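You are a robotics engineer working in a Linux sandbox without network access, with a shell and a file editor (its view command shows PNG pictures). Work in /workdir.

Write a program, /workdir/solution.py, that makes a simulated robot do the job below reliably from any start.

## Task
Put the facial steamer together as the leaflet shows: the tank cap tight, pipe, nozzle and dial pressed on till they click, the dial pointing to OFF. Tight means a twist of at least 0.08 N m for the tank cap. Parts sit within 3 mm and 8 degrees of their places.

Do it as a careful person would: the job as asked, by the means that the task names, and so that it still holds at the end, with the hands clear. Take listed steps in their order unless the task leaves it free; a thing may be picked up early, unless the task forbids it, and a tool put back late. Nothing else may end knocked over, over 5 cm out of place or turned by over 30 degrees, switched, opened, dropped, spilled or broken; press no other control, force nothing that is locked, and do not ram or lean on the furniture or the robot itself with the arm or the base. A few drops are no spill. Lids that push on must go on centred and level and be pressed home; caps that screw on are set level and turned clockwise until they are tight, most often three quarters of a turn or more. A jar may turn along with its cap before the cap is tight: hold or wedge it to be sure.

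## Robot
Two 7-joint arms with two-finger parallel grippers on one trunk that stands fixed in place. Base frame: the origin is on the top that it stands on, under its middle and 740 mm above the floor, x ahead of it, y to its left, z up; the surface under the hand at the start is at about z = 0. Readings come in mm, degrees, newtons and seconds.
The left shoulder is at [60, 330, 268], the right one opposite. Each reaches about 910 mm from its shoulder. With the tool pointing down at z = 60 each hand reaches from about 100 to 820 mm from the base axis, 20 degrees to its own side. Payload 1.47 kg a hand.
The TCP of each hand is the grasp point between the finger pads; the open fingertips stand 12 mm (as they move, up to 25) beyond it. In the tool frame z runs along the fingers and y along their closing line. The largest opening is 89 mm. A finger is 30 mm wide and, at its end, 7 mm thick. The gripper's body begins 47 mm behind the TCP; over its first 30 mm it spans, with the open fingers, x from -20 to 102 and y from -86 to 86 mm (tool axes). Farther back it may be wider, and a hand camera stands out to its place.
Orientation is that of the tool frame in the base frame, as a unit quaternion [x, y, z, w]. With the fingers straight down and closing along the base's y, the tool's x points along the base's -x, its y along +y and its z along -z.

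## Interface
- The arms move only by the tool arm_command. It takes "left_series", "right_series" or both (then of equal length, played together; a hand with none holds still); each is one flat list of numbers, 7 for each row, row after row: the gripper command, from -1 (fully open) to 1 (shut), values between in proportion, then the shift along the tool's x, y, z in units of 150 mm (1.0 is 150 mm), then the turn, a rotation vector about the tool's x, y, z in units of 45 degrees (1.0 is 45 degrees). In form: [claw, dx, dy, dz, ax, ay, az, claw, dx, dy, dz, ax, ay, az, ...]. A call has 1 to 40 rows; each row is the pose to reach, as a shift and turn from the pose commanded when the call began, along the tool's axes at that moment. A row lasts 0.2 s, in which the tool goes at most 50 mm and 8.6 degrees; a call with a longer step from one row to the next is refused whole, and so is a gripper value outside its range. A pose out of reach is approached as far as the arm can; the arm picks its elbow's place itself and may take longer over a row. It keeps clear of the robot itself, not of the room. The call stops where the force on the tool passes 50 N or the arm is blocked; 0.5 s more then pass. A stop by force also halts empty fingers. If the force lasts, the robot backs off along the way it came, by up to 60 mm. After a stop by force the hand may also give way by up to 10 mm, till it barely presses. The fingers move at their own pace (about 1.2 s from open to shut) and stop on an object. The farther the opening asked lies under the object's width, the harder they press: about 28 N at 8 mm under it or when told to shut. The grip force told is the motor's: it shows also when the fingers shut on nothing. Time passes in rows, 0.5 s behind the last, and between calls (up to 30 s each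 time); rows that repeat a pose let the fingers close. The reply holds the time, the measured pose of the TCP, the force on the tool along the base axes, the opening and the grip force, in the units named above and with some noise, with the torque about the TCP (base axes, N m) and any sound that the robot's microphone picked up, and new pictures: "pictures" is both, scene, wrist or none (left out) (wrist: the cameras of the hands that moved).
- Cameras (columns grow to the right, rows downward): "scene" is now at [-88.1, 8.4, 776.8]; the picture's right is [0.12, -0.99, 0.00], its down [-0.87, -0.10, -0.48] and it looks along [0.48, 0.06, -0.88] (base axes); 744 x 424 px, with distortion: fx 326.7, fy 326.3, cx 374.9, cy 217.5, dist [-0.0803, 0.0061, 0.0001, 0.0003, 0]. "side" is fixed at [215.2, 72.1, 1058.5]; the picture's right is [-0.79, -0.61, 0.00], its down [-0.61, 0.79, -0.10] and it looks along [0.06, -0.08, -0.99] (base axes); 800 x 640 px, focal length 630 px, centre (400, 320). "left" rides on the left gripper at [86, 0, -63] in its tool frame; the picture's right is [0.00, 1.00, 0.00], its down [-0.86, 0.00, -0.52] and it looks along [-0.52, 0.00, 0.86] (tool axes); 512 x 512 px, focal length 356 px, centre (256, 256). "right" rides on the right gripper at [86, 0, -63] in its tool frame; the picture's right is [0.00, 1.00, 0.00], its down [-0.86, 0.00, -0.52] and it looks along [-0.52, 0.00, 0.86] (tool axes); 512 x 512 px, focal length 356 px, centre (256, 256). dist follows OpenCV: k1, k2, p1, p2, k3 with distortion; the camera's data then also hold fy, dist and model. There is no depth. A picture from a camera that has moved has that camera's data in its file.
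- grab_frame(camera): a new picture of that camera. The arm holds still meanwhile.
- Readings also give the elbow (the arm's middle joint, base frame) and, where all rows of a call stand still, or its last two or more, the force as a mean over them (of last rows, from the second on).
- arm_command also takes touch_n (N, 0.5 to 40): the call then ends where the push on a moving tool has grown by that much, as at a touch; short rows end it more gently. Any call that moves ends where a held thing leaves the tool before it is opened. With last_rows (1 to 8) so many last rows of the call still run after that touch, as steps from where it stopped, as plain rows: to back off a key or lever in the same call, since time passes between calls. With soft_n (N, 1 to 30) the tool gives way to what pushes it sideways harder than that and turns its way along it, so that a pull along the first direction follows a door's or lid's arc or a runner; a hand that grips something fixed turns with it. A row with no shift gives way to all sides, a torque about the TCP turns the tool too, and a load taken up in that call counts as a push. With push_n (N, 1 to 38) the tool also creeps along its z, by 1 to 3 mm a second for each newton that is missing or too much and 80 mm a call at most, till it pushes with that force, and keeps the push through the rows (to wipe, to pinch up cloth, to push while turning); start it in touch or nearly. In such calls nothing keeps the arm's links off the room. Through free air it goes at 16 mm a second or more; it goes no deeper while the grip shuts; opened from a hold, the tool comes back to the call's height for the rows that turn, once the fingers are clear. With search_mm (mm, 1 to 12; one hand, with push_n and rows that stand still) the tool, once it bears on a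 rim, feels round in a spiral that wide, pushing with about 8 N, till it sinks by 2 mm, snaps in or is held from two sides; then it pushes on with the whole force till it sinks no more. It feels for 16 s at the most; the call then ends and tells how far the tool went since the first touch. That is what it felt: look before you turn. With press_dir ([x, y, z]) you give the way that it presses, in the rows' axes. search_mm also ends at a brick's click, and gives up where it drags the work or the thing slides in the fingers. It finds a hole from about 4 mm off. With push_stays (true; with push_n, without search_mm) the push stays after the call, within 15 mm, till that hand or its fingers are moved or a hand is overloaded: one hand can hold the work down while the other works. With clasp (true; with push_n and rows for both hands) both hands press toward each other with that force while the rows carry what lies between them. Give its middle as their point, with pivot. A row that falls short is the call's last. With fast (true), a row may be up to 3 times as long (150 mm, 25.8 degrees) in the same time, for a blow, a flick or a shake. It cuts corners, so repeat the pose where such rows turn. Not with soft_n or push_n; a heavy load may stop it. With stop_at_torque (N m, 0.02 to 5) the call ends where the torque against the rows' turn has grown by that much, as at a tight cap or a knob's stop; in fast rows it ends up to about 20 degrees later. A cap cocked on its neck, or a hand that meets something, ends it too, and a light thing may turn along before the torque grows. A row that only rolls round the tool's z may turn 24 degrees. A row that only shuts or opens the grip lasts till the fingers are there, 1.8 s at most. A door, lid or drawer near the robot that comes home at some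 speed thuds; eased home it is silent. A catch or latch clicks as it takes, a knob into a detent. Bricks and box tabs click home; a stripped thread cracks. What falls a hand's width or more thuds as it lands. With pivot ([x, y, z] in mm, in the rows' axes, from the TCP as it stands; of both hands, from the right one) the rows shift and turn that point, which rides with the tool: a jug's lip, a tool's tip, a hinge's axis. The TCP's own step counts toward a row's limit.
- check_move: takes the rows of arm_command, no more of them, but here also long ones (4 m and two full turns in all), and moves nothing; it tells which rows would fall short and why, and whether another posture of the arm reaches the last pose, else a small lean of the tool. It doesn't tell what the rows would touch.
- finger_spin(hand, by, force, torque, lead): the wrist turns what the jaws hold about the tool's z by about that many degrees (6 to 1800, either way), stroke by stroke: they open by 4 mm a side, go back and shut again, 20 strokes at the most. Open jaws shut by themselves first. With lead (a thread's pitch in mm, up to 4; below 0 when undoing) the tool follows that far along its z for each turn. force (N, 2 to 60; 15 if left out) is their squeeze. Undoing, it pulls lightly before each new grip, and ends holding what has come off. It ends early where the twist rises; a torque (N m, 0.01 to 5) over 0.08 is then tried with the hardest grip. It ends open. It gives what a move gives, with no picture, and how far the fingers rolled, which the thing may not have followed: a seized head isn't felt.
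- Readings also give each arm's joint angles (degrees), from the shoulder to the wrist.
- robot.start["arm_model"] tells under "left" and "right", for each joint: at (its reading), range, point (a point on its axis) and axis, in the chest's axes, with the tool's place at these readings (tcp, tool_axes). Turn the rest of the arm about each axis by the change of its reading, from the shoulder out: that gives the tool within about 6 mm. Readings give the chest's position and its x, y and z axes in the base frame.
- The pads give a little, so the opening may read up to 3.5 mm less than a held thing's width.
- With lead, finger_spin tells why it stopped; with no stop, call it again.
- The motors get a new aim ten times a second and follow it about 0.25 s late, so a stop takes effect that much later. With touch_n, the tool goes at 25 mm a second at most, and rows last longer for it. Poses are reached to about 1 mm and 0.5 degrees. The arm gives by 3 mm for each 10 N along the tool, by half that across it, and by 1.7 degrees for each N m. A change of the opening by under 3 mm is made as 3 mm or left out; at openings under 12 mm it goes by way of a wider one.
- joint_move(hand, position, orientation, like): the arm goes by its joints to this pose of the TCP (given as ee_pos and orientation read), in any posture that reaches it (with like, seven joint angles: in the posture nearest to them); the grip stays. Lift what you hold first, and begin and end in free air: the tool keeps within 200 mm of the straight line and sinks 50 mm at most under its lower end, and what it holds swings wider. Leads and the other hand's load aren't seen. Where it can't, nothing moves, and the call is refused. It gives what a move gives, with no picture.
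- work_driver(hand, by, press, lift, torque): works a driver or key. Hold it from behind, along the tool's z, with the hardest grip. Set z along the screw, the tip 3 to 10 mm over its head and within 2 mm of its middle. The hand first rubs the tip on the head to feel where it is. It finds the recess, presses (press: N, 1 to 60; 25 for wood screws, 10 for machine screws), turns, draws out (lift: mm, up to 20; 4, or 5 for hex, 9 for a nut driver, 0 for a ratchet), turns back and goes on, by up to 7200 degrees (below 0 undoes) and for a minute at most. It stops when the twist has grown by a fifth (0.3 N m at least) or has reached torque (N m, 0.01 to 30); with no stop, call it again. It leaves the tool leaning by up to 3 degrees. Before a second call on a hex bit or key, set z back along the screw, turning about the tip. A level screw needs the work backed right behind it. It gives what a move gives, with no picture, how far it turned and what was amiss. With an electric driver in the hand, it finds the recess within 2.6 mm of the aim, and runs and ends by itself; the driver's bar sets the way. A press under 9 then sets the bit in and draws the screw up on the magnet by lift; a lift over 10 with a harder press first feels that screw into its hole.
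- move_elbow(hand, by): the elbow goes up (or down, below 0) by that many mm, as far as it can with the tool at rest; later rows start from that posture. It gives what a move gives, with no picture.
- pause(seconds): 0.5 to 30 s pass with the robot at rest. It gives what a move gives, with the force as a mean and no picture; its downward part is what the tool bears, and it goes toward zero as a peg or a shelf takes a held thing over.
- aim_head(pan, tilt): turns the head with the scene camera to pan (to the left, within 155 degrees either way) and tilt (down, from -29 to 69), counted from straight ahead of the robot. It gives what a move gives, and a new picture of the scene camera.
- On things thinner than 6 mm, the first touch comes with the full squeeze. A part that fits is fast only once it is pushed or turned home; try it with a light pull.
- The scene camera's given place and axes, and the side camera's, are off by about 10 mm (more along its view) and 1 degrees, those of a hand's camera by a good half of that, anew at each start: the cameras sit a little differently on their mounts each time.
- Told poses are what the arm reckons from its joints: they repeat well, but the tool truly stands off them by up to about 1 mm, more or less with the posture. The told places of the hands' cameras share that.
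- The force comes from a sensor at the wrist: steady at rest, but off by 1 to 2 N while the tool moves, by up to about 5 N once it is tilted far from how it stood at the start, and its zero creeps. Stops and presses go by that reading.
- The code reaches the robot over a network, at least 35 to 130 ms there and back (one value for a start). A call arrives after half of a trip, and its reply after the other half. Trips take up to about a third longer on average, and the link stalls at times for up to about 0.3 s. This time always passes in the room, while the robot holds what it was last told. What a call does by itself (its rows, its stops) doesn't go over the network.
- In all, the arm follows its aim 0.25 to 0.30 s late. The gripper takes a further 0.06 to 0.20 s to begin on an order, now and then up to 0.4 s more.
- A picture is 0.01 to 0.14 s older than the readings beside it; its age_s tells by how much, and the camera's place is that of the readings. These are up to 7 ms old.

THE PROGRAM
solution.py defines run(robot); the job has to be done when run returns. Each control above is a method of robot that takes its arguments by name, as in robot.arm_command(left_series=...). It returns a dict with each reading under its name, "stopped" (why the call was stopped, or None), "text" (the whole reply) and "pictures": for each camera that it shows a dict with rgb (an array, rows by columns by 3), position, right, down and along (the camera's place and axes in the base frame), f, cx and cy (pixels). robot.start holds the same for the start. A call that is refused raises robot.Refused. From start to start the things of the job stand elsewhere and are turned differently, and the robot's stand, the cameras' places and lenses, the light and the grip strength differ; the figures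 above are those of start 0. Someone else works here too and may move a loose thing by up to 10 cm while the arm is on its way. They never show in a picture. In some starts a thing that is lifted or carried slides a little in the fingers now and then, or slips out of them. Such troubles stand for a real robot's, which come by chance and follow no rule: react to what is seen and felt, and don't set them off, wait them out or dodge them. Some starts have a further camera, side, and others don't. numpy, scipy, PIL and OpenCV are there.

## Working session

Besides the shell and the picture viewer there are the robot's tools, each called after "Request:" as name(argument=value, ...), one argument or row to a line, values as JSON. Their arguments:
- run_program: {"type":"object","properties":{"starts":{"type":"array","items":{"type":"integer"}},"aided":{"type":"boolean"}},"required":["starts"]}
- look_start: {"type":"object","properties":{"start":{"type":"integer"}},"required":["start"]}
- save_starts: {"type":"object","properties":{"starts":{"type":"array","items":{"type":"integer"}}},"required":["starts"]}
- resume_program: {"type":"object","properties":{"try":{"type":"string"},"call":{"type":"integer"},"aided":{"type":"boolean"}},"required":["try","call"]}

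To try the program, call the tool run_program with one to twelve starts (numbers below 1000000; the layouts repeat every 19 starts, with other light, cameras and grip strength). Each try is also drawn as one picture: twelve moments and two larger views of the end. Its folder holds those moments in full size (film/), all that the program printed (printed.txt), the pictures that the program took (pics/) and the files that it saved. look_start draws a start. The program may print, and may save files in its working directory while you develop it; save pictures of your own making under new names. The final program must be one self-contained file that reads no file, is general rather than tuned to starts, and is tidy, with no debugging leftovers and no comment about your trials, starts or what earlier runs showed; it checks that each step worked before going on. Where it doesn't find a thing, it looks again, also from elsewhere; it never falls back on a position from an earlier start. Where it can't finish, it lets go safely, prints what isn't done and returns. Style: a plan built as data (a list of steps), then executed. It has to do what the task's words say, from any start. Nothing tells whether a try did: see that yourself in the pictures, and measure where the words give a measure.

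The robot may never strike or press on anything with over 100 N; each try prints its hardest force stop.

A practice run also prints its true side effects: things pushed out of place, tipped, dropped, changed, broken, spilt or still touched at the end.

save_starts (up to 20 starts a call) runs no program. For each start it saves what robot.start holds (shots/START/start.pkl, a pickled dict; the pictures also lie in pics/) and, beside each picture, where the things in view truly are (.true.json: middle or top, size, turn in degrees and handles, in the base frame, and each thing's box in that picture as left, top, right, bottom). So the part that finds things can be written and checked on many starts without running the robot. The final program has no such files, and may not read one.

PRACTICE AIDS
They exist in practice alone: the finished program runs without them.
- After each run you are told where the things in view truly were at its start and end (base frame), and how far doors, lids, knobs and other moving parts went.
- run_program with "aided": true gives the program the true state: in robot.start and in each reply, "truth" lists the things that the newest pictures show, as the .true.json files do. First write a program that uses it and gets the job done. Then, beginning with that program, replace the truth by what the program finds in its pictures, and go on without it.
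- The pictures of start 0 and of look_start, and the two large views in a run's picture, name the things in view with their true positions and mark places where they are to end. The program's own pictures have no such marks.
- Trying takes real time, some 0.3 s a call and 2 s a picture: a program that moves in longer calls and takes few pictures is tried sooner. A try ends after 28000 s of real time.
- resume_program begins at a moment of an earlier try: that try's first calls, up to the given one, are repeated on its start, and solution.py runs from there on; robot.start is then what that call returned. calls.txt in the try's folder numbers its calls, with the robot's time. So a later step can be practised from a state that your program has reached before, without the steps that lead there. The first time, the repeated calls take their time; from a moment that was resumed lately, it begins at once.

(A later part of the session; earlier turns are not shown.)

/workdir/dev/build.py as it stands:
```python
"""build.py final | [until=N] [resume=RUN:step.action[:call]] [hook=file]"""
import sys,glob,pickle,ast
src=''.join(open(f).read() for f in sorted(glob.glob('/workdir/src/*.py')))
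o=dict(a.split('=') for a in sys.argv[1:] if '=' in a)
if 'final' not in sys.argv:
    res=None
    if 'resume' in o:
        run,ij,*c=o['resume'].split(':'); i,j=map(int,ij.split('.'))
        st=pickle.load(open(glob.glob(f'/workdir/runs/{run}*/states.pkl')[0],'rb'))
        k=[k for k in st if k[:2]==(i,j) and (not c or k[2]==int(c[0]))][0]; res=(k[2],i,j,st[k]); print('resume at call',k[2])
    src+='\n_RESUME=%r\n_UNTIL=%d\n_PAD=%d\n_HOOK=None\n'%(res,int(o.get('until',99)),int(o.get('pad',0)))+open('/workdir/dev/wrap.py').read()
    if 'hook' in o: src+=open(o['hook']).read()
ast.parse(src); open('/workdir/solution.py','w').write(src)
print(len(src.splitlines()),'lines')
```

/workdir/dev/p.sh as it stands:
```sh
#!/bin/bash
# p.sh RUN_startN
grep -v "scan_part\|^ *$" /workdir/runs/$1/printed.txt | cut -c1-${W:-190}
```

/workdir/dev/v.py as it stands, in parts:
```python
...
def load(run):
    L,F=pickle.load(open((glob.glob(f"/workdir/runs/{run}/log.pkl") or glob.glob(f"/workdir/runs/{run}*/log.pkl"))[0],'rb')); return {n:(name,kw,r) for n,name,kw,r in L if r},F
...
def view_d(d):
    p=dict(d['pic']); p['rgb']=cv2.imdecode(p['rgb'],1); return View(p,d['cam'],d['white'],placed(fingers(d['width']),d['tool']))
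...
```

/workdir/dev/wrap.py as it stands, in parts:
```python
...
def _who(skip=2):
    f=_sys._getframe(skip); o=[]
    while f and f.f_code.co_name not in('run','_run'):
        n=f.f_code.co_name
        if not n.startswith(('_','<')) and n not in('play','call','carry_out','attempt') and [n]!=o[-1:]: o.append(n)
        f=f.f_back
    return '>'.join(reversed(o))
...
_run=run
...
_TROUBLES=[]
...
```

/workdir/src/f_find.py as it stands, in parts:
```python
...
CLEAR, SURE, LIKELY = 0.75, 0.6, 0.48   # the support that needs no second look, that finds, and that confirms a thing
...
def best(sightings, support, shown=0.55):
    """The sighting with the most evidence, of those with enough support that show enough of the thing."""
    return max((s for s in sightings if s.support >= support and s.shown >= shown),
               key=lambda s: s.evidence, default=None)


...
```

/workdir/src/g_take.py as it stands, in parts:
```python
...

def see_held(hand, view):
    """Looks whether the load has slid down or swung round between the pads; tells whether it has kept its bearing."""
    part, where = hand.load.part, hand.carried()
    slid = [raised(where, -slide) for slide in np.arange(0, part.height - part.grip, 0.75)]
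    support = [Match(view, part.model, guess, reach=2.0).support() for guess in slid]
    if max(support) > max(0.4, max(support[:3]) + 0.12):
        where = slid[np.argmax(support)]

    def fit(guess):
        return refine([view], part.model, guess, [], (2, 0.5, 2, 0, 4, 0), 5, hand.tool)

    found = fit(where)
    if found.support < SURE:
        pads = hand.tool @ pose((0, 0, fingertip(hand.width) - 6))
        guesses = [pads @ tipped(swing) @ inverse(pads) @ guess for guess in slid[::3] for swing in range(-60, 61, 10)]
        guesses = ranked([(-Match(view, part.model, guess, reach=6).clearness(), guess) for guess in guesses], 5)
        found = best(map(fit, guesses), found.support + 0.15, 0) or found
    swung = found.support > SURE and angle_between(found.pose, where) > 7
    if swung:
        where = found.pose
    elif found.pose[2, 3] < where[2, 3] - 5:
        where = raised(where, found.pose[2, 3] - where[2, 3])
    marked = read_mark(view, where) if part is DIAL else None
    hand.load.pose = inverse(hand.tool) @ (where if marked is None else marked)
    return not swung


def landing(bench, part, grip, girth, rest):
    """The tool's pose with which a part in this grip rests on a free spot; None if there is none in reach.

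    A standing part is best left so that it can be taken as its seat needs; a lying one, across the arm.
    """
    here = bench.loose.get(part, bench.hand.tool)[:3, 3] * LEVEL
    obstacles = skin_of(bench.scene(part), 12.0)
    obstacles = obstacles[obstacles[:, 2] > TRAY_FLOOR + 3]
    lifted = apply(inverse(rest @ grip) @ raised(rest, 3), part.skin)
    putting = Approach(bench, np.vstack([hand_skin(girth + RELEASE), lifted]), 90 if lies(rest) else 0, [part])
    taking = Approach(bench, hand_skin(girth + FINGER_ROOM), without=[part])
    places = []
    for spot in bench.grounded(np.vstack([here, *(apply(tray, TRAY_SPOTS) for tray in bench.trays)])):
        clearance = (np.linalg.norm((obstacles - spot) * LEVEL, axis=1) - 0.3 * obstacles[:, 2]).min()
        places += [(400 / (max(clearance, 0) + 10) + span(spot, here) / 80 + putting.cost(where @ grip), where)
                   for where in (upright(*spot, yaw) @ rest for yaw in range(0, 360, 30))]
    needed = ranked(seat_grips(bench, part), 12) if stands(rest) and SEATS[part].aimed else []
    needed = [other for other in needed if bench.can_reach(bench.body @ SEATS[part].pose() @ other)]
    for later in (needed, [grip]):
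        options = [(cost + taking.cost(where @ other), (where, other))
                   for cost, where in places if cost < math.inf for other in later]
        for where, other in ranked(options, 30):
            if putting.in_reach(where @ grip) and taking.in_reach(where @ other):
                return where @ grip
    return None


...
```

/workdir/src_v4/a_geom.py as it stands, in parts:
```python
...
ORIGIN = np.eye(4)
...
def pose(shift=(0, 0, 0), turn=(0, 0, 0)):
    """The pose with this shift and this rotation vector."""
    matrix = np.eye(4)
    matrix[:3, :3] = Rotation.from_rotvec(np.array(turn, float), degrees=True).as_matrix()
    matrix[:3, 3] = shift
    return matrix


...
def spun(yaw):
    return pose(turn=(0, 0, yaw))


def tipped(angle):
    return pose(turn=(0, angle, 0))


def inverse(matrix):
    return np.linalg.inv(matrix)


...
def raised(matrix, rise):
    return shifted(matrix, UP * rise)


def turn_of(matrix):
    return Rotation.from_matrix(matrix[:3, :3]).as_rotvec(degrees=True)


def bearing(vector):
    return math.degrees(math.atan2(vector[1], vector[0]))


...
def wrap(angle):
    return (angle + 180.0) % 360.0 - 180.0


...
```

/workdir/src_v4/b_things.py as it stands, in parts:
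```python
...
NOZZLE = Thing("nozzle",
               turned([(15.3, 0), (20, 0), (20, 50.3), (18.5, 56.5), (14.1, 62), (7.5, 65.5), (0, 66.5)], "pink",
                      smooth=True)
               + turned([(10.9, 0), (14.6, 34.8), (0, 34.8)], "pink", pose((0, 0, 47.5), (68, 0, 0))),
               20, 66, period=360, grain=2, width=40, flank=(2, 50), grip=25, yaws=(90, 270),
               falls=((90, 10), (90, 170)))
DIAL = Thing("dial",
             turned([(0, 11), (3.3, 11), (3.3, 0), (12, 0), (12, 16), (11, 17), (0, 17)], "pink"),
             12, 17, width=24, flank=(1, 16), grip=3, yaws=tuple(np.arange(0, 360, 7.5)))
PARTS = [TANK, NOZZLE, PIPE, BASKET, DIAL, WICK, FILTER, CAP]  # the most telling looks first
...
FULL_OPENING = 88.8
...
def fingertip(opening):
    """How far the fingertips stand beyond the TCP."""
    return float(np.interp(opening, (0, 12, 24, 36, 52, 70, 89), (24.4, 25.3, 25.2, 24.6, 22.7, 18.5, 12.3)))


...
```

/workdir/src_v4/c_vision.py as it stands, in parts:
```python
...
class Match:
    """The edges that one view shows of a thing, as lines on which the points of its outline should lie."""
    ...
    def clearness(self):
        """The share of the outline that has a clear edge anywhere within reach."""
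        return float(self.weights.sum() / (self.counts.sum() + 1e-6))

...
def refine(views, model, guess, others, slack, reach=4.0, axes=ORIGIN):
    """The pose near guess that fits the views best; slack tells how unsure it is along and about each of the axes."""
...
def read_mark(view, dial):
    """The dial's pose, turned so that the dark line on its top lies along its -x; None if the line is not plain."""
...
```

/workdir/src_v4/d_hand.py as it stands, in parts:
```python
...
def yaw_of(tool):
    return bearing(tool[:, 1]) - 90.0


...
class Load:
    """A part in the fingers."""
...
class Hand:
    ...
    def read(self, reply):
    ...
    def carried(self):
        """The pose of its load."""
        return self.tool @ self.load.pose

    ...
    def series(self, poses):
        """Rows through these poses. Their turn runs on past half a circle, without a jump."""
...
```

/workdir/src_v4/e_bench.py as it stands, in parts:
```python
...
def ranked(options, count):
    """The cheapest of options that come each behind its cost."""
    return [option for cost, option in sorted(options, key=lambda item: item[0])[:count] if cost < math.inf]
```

```bash
cd /workdir && cat > /tmp/e2.py <<'EOF'
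exec(open('dev/ed.py').read())
s=open('src/g_take.py').read()
a=s.index('def see_held'); b=s.index('def landing')
new='''def see_held(hand, view):
    """Looks how the load has slid, twisted or swung between the pads; tells whether its axis has kept its bearing."""
    part, where = hand.load.part, hand.carried()
    slid = [raised(where, -slide) for slide in np.arange(0, part.height - part.grip, 0.75)]
    support = [Match(view, part.model, guess, reach=2.0).support() for guess in slid]
    if max(support) > max(0.4, max(support[:3]) + 0.12):
        where = slid[np.argmax(support)]

    def fit(guess):
        slack = (2, 0.5, 2, 0, 4, 6 if part.period else 0)
        return refine([view], part.model, guess, [], slack, 5, spun(yaw_of(hand.tool)))

    found = best([fit(where @ spun(twist)) for twist in (range(-18, 19, 6) if part.period else [0])], 0, 0)
    if found.support < SURE:
        pads = hand.tool @ pose((0, 0, fingertip(hand.width) - 6))
        guesses = [pads @ tipped(swing) @ inverse(pads) @ guess for guess in slid[::3] for swing in range(-60, 61, 10)]
        guesses = ranked([(-Match(view, part.model, guess, reach=6).clearness(), guess) for guess in guesses], 5)
        found = best(map(fit, guesses), found.support + 0.15, 0) or found
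    *swing, twist = turn_of(inverse(where) @ found.pose) * (found.support > LIKELY)
    swung = found.support > SURE and math.hypot(*swing) > 7
    drop = where[2, 3] - found.pose[2, 3]
    where = found.pose if swung else raised(where, -drop * (drop > 5)) @ spun(twist)
    marked = read_mark(view, where) if part is DIAL else None
    hand.load.pose = inverse(hand.tool) @ (where if marked is None else marked)
    return not swung


'''
open('src/g_take.py','w').write(s[:a]+new+s[b:])
EOF
python /tmp/e2.py; awk 'length>120' src/*.py; cat > dev/t25.py <<'EOF'
exec(open('/workdir/dev/v.py').read())
from multiprocessing import Pool
D=[d for d in pickle.load(open('/workdir/dev/held.pkl','rb')) if d['part']=='nozzle']
def one(d):
    rng=np.random.default_rng(d['n'])
    v=view_d(d); p=NOZZLE; T=d['tool']; w=T@d['held']; t=d['truth']; o=[]
    for e in (0,rng.uniform(-15,15)):
        h=Hand.__new__(Hand); h.tool=T; h.width=d['width']; h.load=Load(p,inverse(T)@w@spun(e),d['width'],ORIGIN)
        ok=see_held(h,v); g=h.carried()
        o.append((wrap(bearing((w@spun(e))[:,0])-t['yaw']),wrap(bearing(g[:,0])-t['yaw']),ok,g[2,3]-w[2,3]))
    return d['run'],d['n'],t['tilt'],o
with Pool(2) as P: R=P.map(one,D)
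for r in R:
    if any(abs(x[1])>1.5 or not x[2] or abs(x[3])>.5 for x in r[3]): print(r[:3],[np.array(x) for x in r[3]])
print(len(R),np.std([x[1] for r in R for x in r[3] if r[2]<5]))
EOF
time python dev/t25.py; time python dev/t20.py
```

```text
('034_start12', 373, 28) [array([  0.8,   0.4,   0. , -15.4]), array([14.1, 14.1,  1. ,  0. ])]
('034_start12', 415, 28) [array([  0.7,   0.3,   0. , -15.4]), array([  8.8,   8.7,   0. , -15.2])]
('034_start12', 457, 27) [array([ -5.6,  -1.2,   0. , -15.5]), array([ -9.2,  -6.9,   0. , -15.5])]
('034_start12', 500, 28) [array([ -8.3,  -8.2,   0. , -22.5]), array([ -6.3,  -4.1,   0. , -22.6])]
('034_start12', 541, 19) [array([ -9.6,  -2.2,   0. , -24.4]), array([ -2.6,  -1.3,   0. , -24.6])]
71 0.5114643074327917
('031_start12', 91, 'tank') True [  0.   -0.  -10.9] tilt 0 true dz -12.5 tilt 1
('031_start12', 93, 'tank') True [  0.    0.  -13.2] tilt 0 true dz -12.2 tilt 1
('031_start12', 258, 'basket') True [-0. -0. -0.] tilt 0 true dz 3.9 tilt 0
('031_start12', 261, 'basket') True [-0. -0.  0.] tilt 0 true dz 3.2 tilt 0
('034_start12', 373, 'nozzle') False [ -3.4   0.8 -18.6] tilt 25 true dz -21.4 tilt 28
('034_start12', 415, 'nozzle') False [ -3.4   0.7 -18.5] tilt 25 true dz -22.2 tilt 28
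('034_start12', 457, 'nozzle') False [ -3.8   0.4 -18.4] tilt 24 true dz -21.2 tilt 27
('034_start12', 500, 'nozzle') False [ -4.4   0.7 -25.9] tilt 26 true dz -29.0 tilt 28
('034_start12', 541, 'nozzle') False [ -6.5   0.6 -25.8] tilt 16 true dz -28.5 tilt 19
('034_start17', 106, 'tank') True [-0.   0.  -6.8] tilt 0 true dz -6.2 tilt 0
('034_start17', 109, 'tank') True [-0.   0.  -6.8] tilt 0 true dz -6.7 tilt 0
S ('025_start0', 112, 'tank') s4 th0 True [ 0.  -0.   3.7] 0
S ('025_start0', 142, 'cap') s9 th6 True [-0.1 -0.3 -0.8] 6
S ('025_start0', 327, 'wick') s3 th14 True [-2.4 -2.2  3.3] 13
S ('025_start11', 82, 'tank') s31 th7 True [-0.7 -0.6  2.9] 7
S ('025_start11', 113, 'cap') s5 th30 True [ 1.3 -0.4 -3.8] 29
S ('025_start11', 255, 'basket') s5 th-7 True [1.5 0.3 2.5] 7
S ('025_start11', 318, 'nozzle') s14 th-1 True [-0.  -0.   2.9] 1
S ('025_start14', 73, 'filter') s8 th-9 True [ 1.  -1.1  0.1] 8
S ('025_start14', 331, 'wick') s7 th-16 True [2.9 2.5 1.3] 15
S ('025_start2', 73, 'filter') s4 th-27 False [-1.6  1.8 -3. ] 3
S ('030_start1', 68, 'filter') s8 th19 False [-3.  -2.4 -2.3] 9
S ('030_start11', 93, 'tank') s27 th0 True [ 0.  -0.   4.3] 0
S ('031_start13', 279, 'wick') s4 th-6 True [1.4 0.6 4. ] 6
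S ('031_start13', 311, 'nozzle') s23 th5 True [ 0.1 -0.1 -3. ] 5
S ('031_start15', 103, 'tank') s28 th0 True [-0.   0.   2.8] 0
S ('031_start15', 446, 'dial') s5 th-7 True [-0.7  0.2  0.8] 7
S ('031_start17', 155, 'cap') s6 th29 True [-0.3 -1.3 -4.2] 29
S ('031_start4', 223, 'pipe') s7 th22 True [ -8.8 -13.3  -4.5] 22
S ('031_start5', 137, 'cap') s7 th19 True [-0.2 -1.  -2.7] 19
S ('031_start5', 367, 'dial') s5 th-6 True [-0.6  0.2  0.6] 6
S ('031_start6', 73, 'filter') s5 th5 False [-2.1  2.1 -3.3] 3
S ('031_start6', 326, 'nozzle') s16 th-10 True [-0.3  0.1 -1. ] 10
S ('031_start7', 123, 'tank') s41 th0 True [ 0.  -0.   3.5] 0
S ('031_start7', 279, 'basket') s5 th7 True [-0.8 -1.1 -0.8] 7
S ('031_start8', 224, 'pipe') s10 th5 True [-1.6 -3.4  1.4] 5
S ('031_start8', 292, 'wick') s3 th0 True [ 0.  -0.   3.1] 0
S ('031_start9', 409, 'dial') s11 th15 False [ 2.2 -1.  -1.4] 5
S ('034_start1', 105, 'filter') s8 th19 False [-2.2 -1.8 -1.6] 7
S ('034_start1', 110, 'filter') s4 th15 False [-1.5 -1.6 -2. ] 0
S ('034_start1', 448, 'wick') s4 th5 True [-1.4 -0.4 -2.7] 5
S ('034_start11', 434, 'pipe') s4 th5 True [-3.2 -1.3 -0.6] 5
S ('034_start11', 530, 'nozzle') s18 th7 True [ 0.1 -0.  -4. ] 7
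S ('034_start18', 167, 'tank') s12 th0 True [ 0.  -0.   3.3] 0
S ('034_start4', 323, 'nozzle') s3 th0 True [-0.  -0.  -2.5] 0
S ('035_start10', 160, 'tank') s46 th0 True [0.  0.  3.2] 0
S ('035_start11', 161, 'filter') s6 th24 False [-1.7 -0.7 -2.5] 1
S ('035_start11', 193, 'tank') s22 th0 True [0.  0.  3.5] 0
S ('035_start11', 386, 'wick') s6 th24 False [-3.1 -0.7  1.6] 15
S ('035_start26', 77, 'filter') s3 th-19 True [ 2.1 -2.7 -1.5] 19
39 251
real	0m49.614s
user	1m31.471s
sys	0m0.188s

real	1m43.210s
user	3m11.253s
sys	0m2.289s
```

```bash
cd /workdir && cat > dev/h_inj.py <<'EOF'

_play0=Hand.play
_INJ={}
def _play1(self,poses,**o):
    w=_who(); L=self.load
    if L and L.part in _INJ and 'bring>fly' in w and (('rise' in w)==(_INJ[L.part][0]=='rise')) and len(poses)>1:
        kind,u=_INJ.pop(L.part); k=int(u*(len(poses)-1))
        rows=poses[:k+3]; rows=rows+rows[-1:]*(k+6-len(rows))
        ser=np.array(self.series(rows)[self.side+'_series']).reshape(-1,7)
        ser[k:,0]=1-2*(L.width+7)/FULL_OPENING
        self.read(self.robot.arm_command(**{self.side+'_series':ser.ravel().tolist()})); self.aim=self.tool
        print('!! INJECT drop',L.part.name,kind,'at',self.carried()[:3,3]); _TROUBLES.append(('DROP',L.part.name,kind))
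        return _play0(self,[self.aim]*3)
    return _play0(self,poses,**o)
Hand.play=_play1
def _HOOK(p):
    rng=np.random.default_rng(int(abs(p.start['left_ee_pos'][0]*1000+p.start['right_ee_pos'][1]*10))+globals().get('_SEED',0))
    for k in rng.permutation(8)[:3]: _INJ[PARTS[k]]=(rng.choice(['rise','move']),rng.uniform(0,1))
    print('INJ',{q.name:v for q,v in _INJ.items()})
    _run(p)
EOF
python dev/build.py pad=1 hook=dev/h_inj.py
```

```text
2225 lines
```

Request:
run_program(
  starts=[21,24,28,33],
  aided=true,
)

```text
start 21: the program ran to its end; ended at 1348 s after 830 calls; force stops 0; side effects: none; picture: runs/036_start21/film.png
truly, at the start (base frame, mm): steamer body middle [299.0, 24.0, 32.0], turned -91.0 degrees; charcoal filter middle [345.0, 257.0, 19.0], turned -90.0 degrees; water tank middle [335.0, 322.0, 53.0], turned -90.0 degrees; aroma basket middle [273.0, -227.0, 18.0], turned -76.0 degrees; aroma wick middle [342.0, -215.0, 23.0], turned -76.0 degrees; tank cap middle [275.0, 192.0, 13.0], turned -90.0 degrees; steam pipe middle [375.0, -367.0, 54.0], turned -76.0 degrees; swivel nozzle middle [347.0, -289.0, 41.0], turned -56.0 degrees; dial knob middle [345.0, 197.0, 13.0], turned -150.0 degrees; left steamer tray middle [305.0, 277.0, 7.0], turned -90.0 degrees; steamer leaflet middle [608.0, -7.0, 133.0], turned -98.0 degrees; right steamer tray middle [323.0, -302.0, 7.0], turned -76.0 degrees
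truly, at the end (base frame, mm): steamer body middle [299.0, 24.0, 32.0], turned -91.0 degrees; charcoal filter middle [451.0, 0.0, 8.0], turned 150.0 degrees; water tank middle [335.0, 322.0, 53.0], turned -90.0 degrees; aroma basket middle [273.0, -227.0, 18.0], turned -76.0 degrees; aroma wick middle [342.0, -215.0, 23.0], turned -76.0 degrees; tank cap middle [275.0, 192.0, 13.0], turned -90.0 degrees; steam pipe middle [375.0, -367.0, 54.0], turned -76.0 degrees; swivel nozzle middle [347.0, -289.0, 41.0], turned -56.0 degrees; dial knob middle [345.0, 197.0, 13.0], turned -150.0 degrees; steamer leaflet middle [608.0, -7.0, 133.0], turned -98.0 degrees; right steamer tray middle [323.0, -302.0, 7.0], turned -76.0 degrees; olive stock carton middle [690.0, -430.0, 55.0], turned -92.0 degrees; left steamer tray middle [305.0, 277.0, 7.0], turned -90.0 degrees
                                                                                                                                                                                                                                                                                                                                                                                                                                                                                                                                                                                                                                                                                                                                                                                                                                                                                                                                                                                                                                                                                                                                                                                                                                                                                                                                                                                                                                                                                                                                                                                 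                                                                                                                                                                                                                                                                                                                                                                                                                                                                                                                                                                                                                                                                                                           
TROUBLES [('DROP', 'filter', np.str_('move')), (74, 'the filter left the fingers'), (451, 'the filter cannot be taken as it is needed'), (802, 'the filter cannot be taken as it is needed'), (814, 'the left hand fell short'), (826, 'the left hand fell short'), (830, 'the left hand fell short')]

start 24: the program ran to its end; ended at 236 s after 129 calls; force stops 0; side effects: none; picture: runs/036_start24/film.png
truly, at the start (base frame, mm): steamer body middle [246.0, 73.0, 32.0], turned -89.0 degrees; charcoal filter middle [295.0, 307.0, 19.0], turned -90.0 degrees; water tank middle [285.0, 372.0, 53.0], turned -90.0 degrees; aroma basket middle [220.0, -197.0, 18.0], turned -76.0 degrees; aroma wick middle [289.0, -185.0, 23.0], turned -76.0 degrees; tank cap middle [225.0, 242.0, 13.0], turned -90.0 degrees; steam pipe middle [322.0, -336.0, 54.0], turned -76.0 degrees; swivel nozzle middle [294.0, -259.0, 41.0], turned -56.0 degrees; dial knob middle [295.0, 247.0, 13.0], turned -150.0 degrees; steamer leaflet middle [532.0, -8.0, 133.0], turned -84.0 degrees; left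 steamer tray middle [255.0, 327.0, 7.0], turned -90.0 degrees; right steamer tray middle [270.0, -272.0, 7.0], turned -76.0 degrees; olive stock carton middle [640.0, -380.0, 55.0], turned -92.0 degrees; honey stock carton middle [640.0, 425.0, 55.0], turned -91.0 degrees
truly, at the end (base frame, mm): steamer body middle [246.0, 73.0, 32.0], turned -89.0 degrees; charcoal filter middle [114.0, 381.0, 8.0], turned -119.0 degrees; water tank middle [285.0, 372.0, 53.0], turned -90.0 degrees; aroma basket middle [220.0, -197.0, 18.0], turned -76.0 degrees; aroma wick middle [289.0, -185.0, 23.0], turned -76.0 degrees; tank cap middle [225.0, 242.0, 13.0], turned -90.0 degrees; steam pipe middle [322.0, -336.0, 54.0], turned -76.0 degrees; swivel nozzle middle [294.0, -259.0, 41.0], turned -56.0 degrees; dial knob middle [295.0, 247.0, 13.0], turned -150.0 degrees; right steamer tray middle [270.0, -272.0, 7.0], turned -76.0 degrees; left steamer tray middle [255.0, 327.0, 7.0], turned -90.0 degrees; olive stock carton middle [640.0, -380.0, 55.0], turned -92.0 degrees; honey stock carton middle [640.0, 425.0, 55.0], turned -91.0 degrees; steamer leaflet middle [532.0, -8.0, 133.0], turned -84.0 degrees; aloe stock carton middle [640.0, 665.0, 55.0], turned -88.0 degrees
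                                                                                                                                                                                                                                                                                                                                                                                                                                                                                                                                                                                                                                                                                                                                                                                                                                                                                                                                                                                                                                                                                                                                                                                                                                                                                                                                                                                                                                                                                                                                                                                                                                                                                                                                                                                                                                                                                                                                                                                                                                                                                                                                                                                                                                                                                                                                                        
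TROUBLES [('DROP', 'filter', np.str_('rise')), (74, 'the filter left the fingers'), (87, 'no hand can take the filter'), (100, 'no hand can take the filter'), (113, 'no hand can take the filter'), (126, 'no hand can take the filter')]

start 28: the program ran to its end; ended at 1971 s after 1755 calls; force stops 0; side effects: none; picture: runs/036_start28/film.png
truly, at the start (base frame, mm): steamer body middle [207.0, -193.0, 32.0], turned -73.0 degrees; charcoal filter middle [245.0, 57.0, 19.0], turned -90.0 degrees; water tank middle [235.0, 122.0, 53.0], turned -90.0 degrees; aroma basket middle [178.0, -437.0, 18.0], turned -93.0 degrees; aroma wick middle [248.0, -446.0, 23.0], turned -93.0 degrees; tank cap middle [175.0, -8.0, 13.0], turned -90.0 degrees; steam pipe middle [235.0, -600.0, 54.0], turned -93.0 degrees; swivel nozzle middle [231.0, -518.0, 41.0], turned -73.0 degrees; dial knob middle [245.0, -3.0, 13.0], turned -150.0 degrees; steamer leaflet middle [481.0, -267.0, 133.0], turned -100.0 degrees; honey stock carton middle [590.0, 175.0, 55.0], turned -91.0 degrees; left steamer tray middle [205.0, 77.0, 7.0], turned -90.0 degrees; right steamer tray middle [204.0, -524.0, 7.0], turned -93.0 degrees
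truly, at the end (base frame, mm): steamer body middle [209.0, -194.0, 32.0], turned -95.0 degrees; charcoal filter middle [206.0, 38.0, 12.0], turned 150.0 degrees; water tank middle [235.0, 122.0, 53.0], turned -90.0 degrees; aroma basket middle [178.0, -437.0, 18.0], turned -93.0 degrees; aroma wick middle [248.0, -446.0, 23.0], turned -93.0 degrees; tank cap middle [175.0, -8.0, 13.0], turned -90.0 degrees; steam pipe middle [235.0, -600.0, 54.0], turned -93.0 degrees; swivel nozzle middle [231.0, -518.0, 41.0], turned -73.0 degrees; dial knob middle [244.0, -4.0, 13.0], turned -149.0 degrees; left steamer tray middle [205.0, 77.0, 7.0], turned -90.0 degrees; aloe stock carton middle [590.0, 415.0, 55.0], turned -88.0 degrees; honey stock carton middle [590.0, 175.0, 55.0], turned -91.0 degrees; steamer leaflet middle [485.0, -268.0, 133.0], turned -101.0 degrees
                                                                                                                                                                                                                                                                                                                                                                                                                                                                                                                                                                                                                                                                                                                                                                                                                                                                                                                                                                                                                                                                                                                                                                                                                                                                                                                                                                                                                                                                                                                                                                               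                                                                                                                                                                                                                                                                                                                                                                                                                                                                                                                                                          
TROUBLES [('DROP', 'filter', np.str_('rise')), (140, 'the filter left the fingers'), (457, 'the filter cannot be taken as it is needed'), (857, 'the filter is not to be seen'), (1473, 'the filter is not to be seen'), (1476, 'the right hand fell short'), (1479, 'the right hand fell short'), (1746, 'the filter is not to be seen'), (1749, 'the right hand fell short'), (1752, 'the right hand fell short'), (1755, 'the right hand fell short')]

start 33: the program ran to its end; ended at 1697 s after 940 calls; force stops 0; side effects: none; picture: runs/036_start33/film.png
truly, at the start (base frame, mm): steamer body middle [308.0, 23.0, 32.0], turned -78.0 degrees; charcoal filter middle [345.0, 257.0, 19.0], turned -90.0 degrees; water tank middle [335.0, 322.0, 53.0], turned -90.0 degrees; aroma basket middle [273.0, -208.0, 18.0], turned -80.0 degrees; aroma wick middle [343.0, -200.0, 23.0], turned -80.0 degrees; tank cap middle [275.0, 192.0, 13.0], turned -90.0 degrees; steam pipe middle [366.0, -354.0, 54.0], turned -80.0 degrees; swivel nozzle middle [343.0, -274.0, 41.0], turned -60.0 degrees; dial knob middle [345.0, 197.0, 13.0], turned -150.0 degrees; steamer leaflet middle [564.0, -81.0, 133.0], turned -91.0 degrees; left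 steamer tray middle [305.0, 277.0, 7.0], turned -90.0 degrees; right steamer tray middle [318.0, -286.0, 7.0], turned -80.0 degrees
truly, at the end (base frame, mm): steamer body middle [308.0, 23.0, 32.0], turned -78.0 degrees; charcoal filter middle [322.0, 69.0, 60.0], turned -93.0 degrees; water tank middle [321.0, 68.0, 94.0], turned -107.0 degrees; aroma basket middle [339.0, -16.0, 141.0], turned -67.0 degrees; aroma wick middle [340.0, -15.0, 149.0], turned -98.0 degrees; tank cap middle [321.0, 68.0, 139.0], turned -61.0 degrees; steam pipe middle [339.0, -15.0, 95.0], turned -7.0 degrees; swivel nozzle middle [330.0, -17.0, 168.0], turned -78.0 degrees; dial knob middle [311.0, 134.0, 12.0], turned -71.0 degrees; right steamer tray middle [318.0, -286.0, 7.0], turned -80.0 degrees; left steamer tray middle [305.0, 277.0, 7.0], turned -90.0 degrees; olive stock carton middle [690.0, -430.0, 55.0], turned -92.0 degrees; honey stock carton middle [690.0, 375.0, 55.0], turned -91.0 degrees; steamer leaflet middle [564.0, -81.0, 133.0], turned -91.0 degrees; aloe stock carton middle [690.0, 615.0, 55.0], turned -88.0 degrees
                                                                                                                                                                                                                                                                                                                                                                                                                                                                                                                                                                                                                                                                                                                                                                                                                                                                                                                                                                                                                                                                                                                                                                                                                                                                                                 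                                                                                                                                                                                                                                                                                                                                                                                                                                                                                                                                                                                                                                                                                                                                                                                                                                                                                                                
TROUBLES [('DROP', 'cap', np.str_('rise')), (138, 'the cap left the fingers'), ('DROP', 'nozzle', np.str_('move')), (357, 'the nozzle left the fingers'), ('DROP', 'dial', np.str_('move')), (512, 'the dial left the fingers'), (537, 'no hand can take the dial'), (813, 'the dial is not to be seen'), (844, 'no hand can take the dial'), (939, 'no hand can take the dial')]
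```

```bash
cd /workdir; W=200 dev/p.sh 036_start21 | grep "INJECT\|TROUBLE\|PICK\|SWUNG\|held \|put_down>let_go\|== step" | cut -c1-200 | head -70
```

```text
== step 0.0 find_body body (call 0, cpu 1)
== step 1.0 find_parts tray (call 43, cpu 25)
== step 2.0 make_room body (call 59, cpu 37)
== step 3.0 set_on filter (call 60, cpu 38)
   PICK filter left polar [-14.4 295.5  48.8 -30.6  -0.    0.   -0. ] stretch 221 leeway 134 tilt 0->0 purchase 8 cpu 38
!! INJECT drop filter move at [322.8  65.8 123.4]
!! TROUBLE the filter left the fingers
== step 3.0 set_on filter (call 75, cpu 39)
   PICK filter left polar [ -39.1  515.2   26.  -106.6    0.     0.     0. ] stretch 439 leeway 17 tilt 89->89 purchase 22 cpu 45
      held filter before mid err[ 1.2  0.3 -0.5] TILT90/88 after mid err[ 1.2  0.3 -0.5] TILT90/88 
119 t216 l set_on>take>rearrange>put_down>let_go>set_opening [463.2  11.6  26.2] yaw-120 j7 77 F[ 0.3 -0.2 -0.1] T[0.01, 0.06, 0.0] w24.6  
   PICK filter right polar [ 39.9 521.6  27.   19.7   0.   -0.   -0. ] stretch 446 leeway 9 tilt 90->90 purchase 26 cpu 47
      held filter before mid err[ 1.  -0.2 -0.7] TILT90/90 after mid err[ 1.  -0.2 -0.7] TILT90/90 
162 t284 r set_on>take>rearrange>put_down>let_go>set_opening [460.3   5.1  26.9] yaw-30 j7 -106 F[0.1 0.7 0. ] T[-0.07, -0.01, -0.01] w24.6  
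   PICK filter right polar [ 39.8 521.6  27.  109.8  -0.    0.    0. ] stretch 446 leeway 22 tilt 91->91 purchase 26 cpu 49
      held filter before mid err[ 1.5 -0.6 -0.7] TILT90/90 after mid err[ 1.5 -0.6 -0.7] TILT90/90 
208 t358 r set_on>take>rearrange>put_down>let_go>set_opening [461.9   4.   27. ] yaw-30 j7 -107 F[-0.5  0.2  0.4] T[-0.03, -0.08, 0.0] w24.6  
   PICK filter right polar [ 39.7 522.4  27.5 110.6   0.    0.   -0. ] stretch 446 leeway 21 tilt 91->91 purchase 26 cpu 51
      held filter before mid err[ 1.7 -0.5  0.6] TILT90/90 after mid err[ 1.7 -0.5  0.6] TILT90/90 
252 t430 r set_on>take>rearrange>put_down>let_go>set_opening [461.8   3.6  27. ] yaw-30 j7 -106 F[-0.2  0.4  0.2] T[-0.08, -0.06, 0.0] w24.6  
   PICK filter right polar [ 39.7 521.9  27.8 110.    0.   -0.    0. ] stretch 446 leeway 21 tilt 90->90 purchase 26 cpu 53
      held filter before mid err[ 2.  -0.9  0.9] TILT90/89 after mid err[ 2.  -0.9  0.9] TILT90/89 
297 t502 r set_on>take>rearrange>put_down>let_go>set_opening [461.5   3.9  27.1] yaw-30 j7 -105 F[-0.1  0.4  0.2] T[-0.08, 0.0, 0.01] w24.6  
   PICK filter right polar [ 39.7 522.1  27.6 109.7   0.   -0.   -0. ] stretch 446 leeway 21 tilt 90->90 purchase 26 cpu 55
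      held filter before mid err[ 1.9 -0.9  0.1] TILT90/90 after mid err[ 1.9 -0.9  0.1] TILT90/90 
340 t572 r set_on>take>rearrange>put_down>let_go>set_opening [462.3   2.7  28. ] yaw-30 j7 -105 F[0.2 0.4 0.4] T[-0.06, 0.02, 0.0] w24.6  
   PICK filter right polar [ 39.6 521.8  27.4 110.1   0.   -0.   -0. ] stretch 446 leeway 21 tilt 90->90 purchase 26 cpu 57
      held filter before mid err[ 1.  -0.1  0.4] TILT90/90 after mid err[ 1.  -0.1  0.4] TILT90/90 
385 t645 r set_on>take>rearrange>put_down>let_go>set_opening [462.6   2.8  27.5] yaw-30 j7 -105 F[0.4 0.5 0.3] T[-0.1, 0.08, 0.01] w24.6  
   PICK filter right polar [ 39.6 521.8  27.5 109.8  -0.   -0.    0. ] stretch 446 leeway 20 tilt 91->91 purchase 26 cpu 60
      held filter before mid err[0.7 0.1 0.2] TILT90/90 after mid err[0.7 0.1 0.2] TILT90/90 
431 t719 r set_on>take>rearrange>put_down>let_go>set_opening [460.9   3.   27.1] yaw-30 j7 -104 F[0.5 0.3 0.3] T[-0.03, 0.07, 0.01] w24.6  
!! TROUBLE the filter cannot be taken as it is needed
== step 3.0 set_on filter (call 453, cpu 62)
   PICK filter right polar [ 39.6 521.1  27.5 110.7  -0.    0.    0. ] stretch 445 leeway 21 tilt 90->90 purchase 26 cpu 63
      held filter before mid err[ 1.1  0.1 -0.2] TILT90/90 after mid err[ 1.1  0.1 -0.2] TILT90/90 
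478 t796 r set_on>take>rearrange>put_down>let_go>set_opening [461.2   2.6  27.4] yaw-30 j7 -103 F[0.3 0.5 0. ] T[-0.1, 0.05, 0.01] w24.6  
   PICK filter right polar [ 39.6 520.7  27.4 110.4  -0.    0.    0. ] stretch 445 leeway 21 tilt 91->91 purchase 26 cpu 65
      held filter before mid err[ 1.8 -0.3  0.5] TILT90/90 after mid err[ 1.8 -0.3  0.5] TILT90/90 
524 t871 r set_on>take>rearrange>put_down>let_go>set_opening [460.3   2.2  27. ] yaw-30 j7 -103 F[ 0.5  0.3 -0.1] T[-0.03, 0.06, 0.01] w24.6  
   PICK filter right polar [ 39.7 519.8  27.6 110.    0.   -0.    0. ] stretch 444 leeway 22 tilt 90->90 purchase 26 cpu 68
      held filter before mid err[ 1.7 -0.8 -0.5] TILT90/90 after mid err[ 1.7 -0.8 -0.5] TILT90/90 
569 t944 r set_on>take>rearrange>put_down>let_go>set_opening [461.5   1.8  27.2] yaw-30 j7 -102 F[ 0.3  0.5 -0.1] T[-0.07, 0.05, 0.01] w24.6  
   PICK filter right polar [ 39.6 520.2  27.4 110.1  -0.   -0.    0. ] stretch 444 leeway 22 tilt 90->90 purchase 26 cpu 71
      held filter before mid err[ 1.2 -0.4  0.5] TILT90/90 after mid err[ 1.2 -0.4  0.5] TILT90/90 
615 t1017 r set_on>take>rearrange>put_down>let_go>set_opening [462.    0.8  27.6] yaw-30 j7 -100 F[ 0.5  0.6 -0.4] T[-0.13, 0.06, 0.01] w24.6  
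   PICK filter left polar [-39.5 514.6  30.4   9.7  -0.   15.   -0. ] stretch 379 leeway 13 tilt 89->89 purchase 25 cpu 73
      held filter before mid err[ 1.4 -0.8  0.8] TILT90/88 after mid err[ 1.4 -0.8  0.8] TILT90/88 
658 t1088 l set_on>take>rearrange>put_down>let_go>set_opening [454.4   1.1  29.8] yaw-151 j7 121 F[0.2 0.  0.8] T[-0.01, 0.03, 0.01] w25.0  
   PICK filter right polar [ 40.  514.1  30.  -11.1  -0.   15.    0. ] stretch 378 leeway 21 tilt 89->89 purchase 25 cpu 74
      held filter before mid err[ 0.5 -0.5  0.5] TILT90/88 after mid err[ 0.5 -0.5  0.5] TILT90/88 
700 t1152 r set_on>take>rearrange>put_down>let_go>set_opening [451.   -1.4  29.8] yaw-150 j7 41 F[ 0.4  0.7 -0.6] T[-0.06, 0.01, 0.0] w25.0  
   PICK filter right polar [ 40.  509.8  30.1 -10.8  -0.   15.   -0. ] stretch 374 leeway 25 tilt 89->89 purchase 25 cpu 76
      held filter before mid err[ 0.8  0.2 -0.4] TILT90/88 after mid err[ 0.8  0.2 -0.4] TILT90/88 
742 t1219 r set_on>take>rearrange>put_down>let_go>set_opening [447.2  -4.3  30.5] yaw-150 j7 39 F[0.9 0.9 0. ] T[-0.14, 0.11, 0.0] w25.0  
   PICK filter left polar [ -40.3  513.1   26.7 -110.5    0.    -0.     0. ] stretch 437 leeway 25 tilt 90->90 purchase 26 cpu 78
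      held filter before mid err[ 1.2 -0.6 -0.8] TILT90/90 after mid err[ 1.2 -0.6 -0.8] TILT90/90 
783 t1288 l set_on>take>rearrange>put_down>let_go>set_opening [451.5  -1.3  26.6] yaw-120 j7 145 F[ 0.3 -0.2  0.5] T[0.04, 0.03, 0.01] w24.6  
!! TROUBLE the filter cannot be taken as it is needed
== step 3.0 set_on filter (call 804, cpu 80)
   PICK filter left polar [-41.6 515.2  31.4 -78.6   0.  -37.   -0. ] stretch 491 leeway 28 tilt 91->0 purchase 10 cpu 80
!! TROUBLE the left hand fell short
== step 3.0 set_on filter (call 815, cpu 80)
!! TROUBLE the left hand fell short
!! TROUBLE the left hand fell short
TROUBLES [('DROP', 'filter', np.str_('move')), (74, 'the filter left the fingers'), (451, 'the filter cannot be taken as it is needed'), (802, 'the filter cannot be taken as it is needed'), (814, 'the
```

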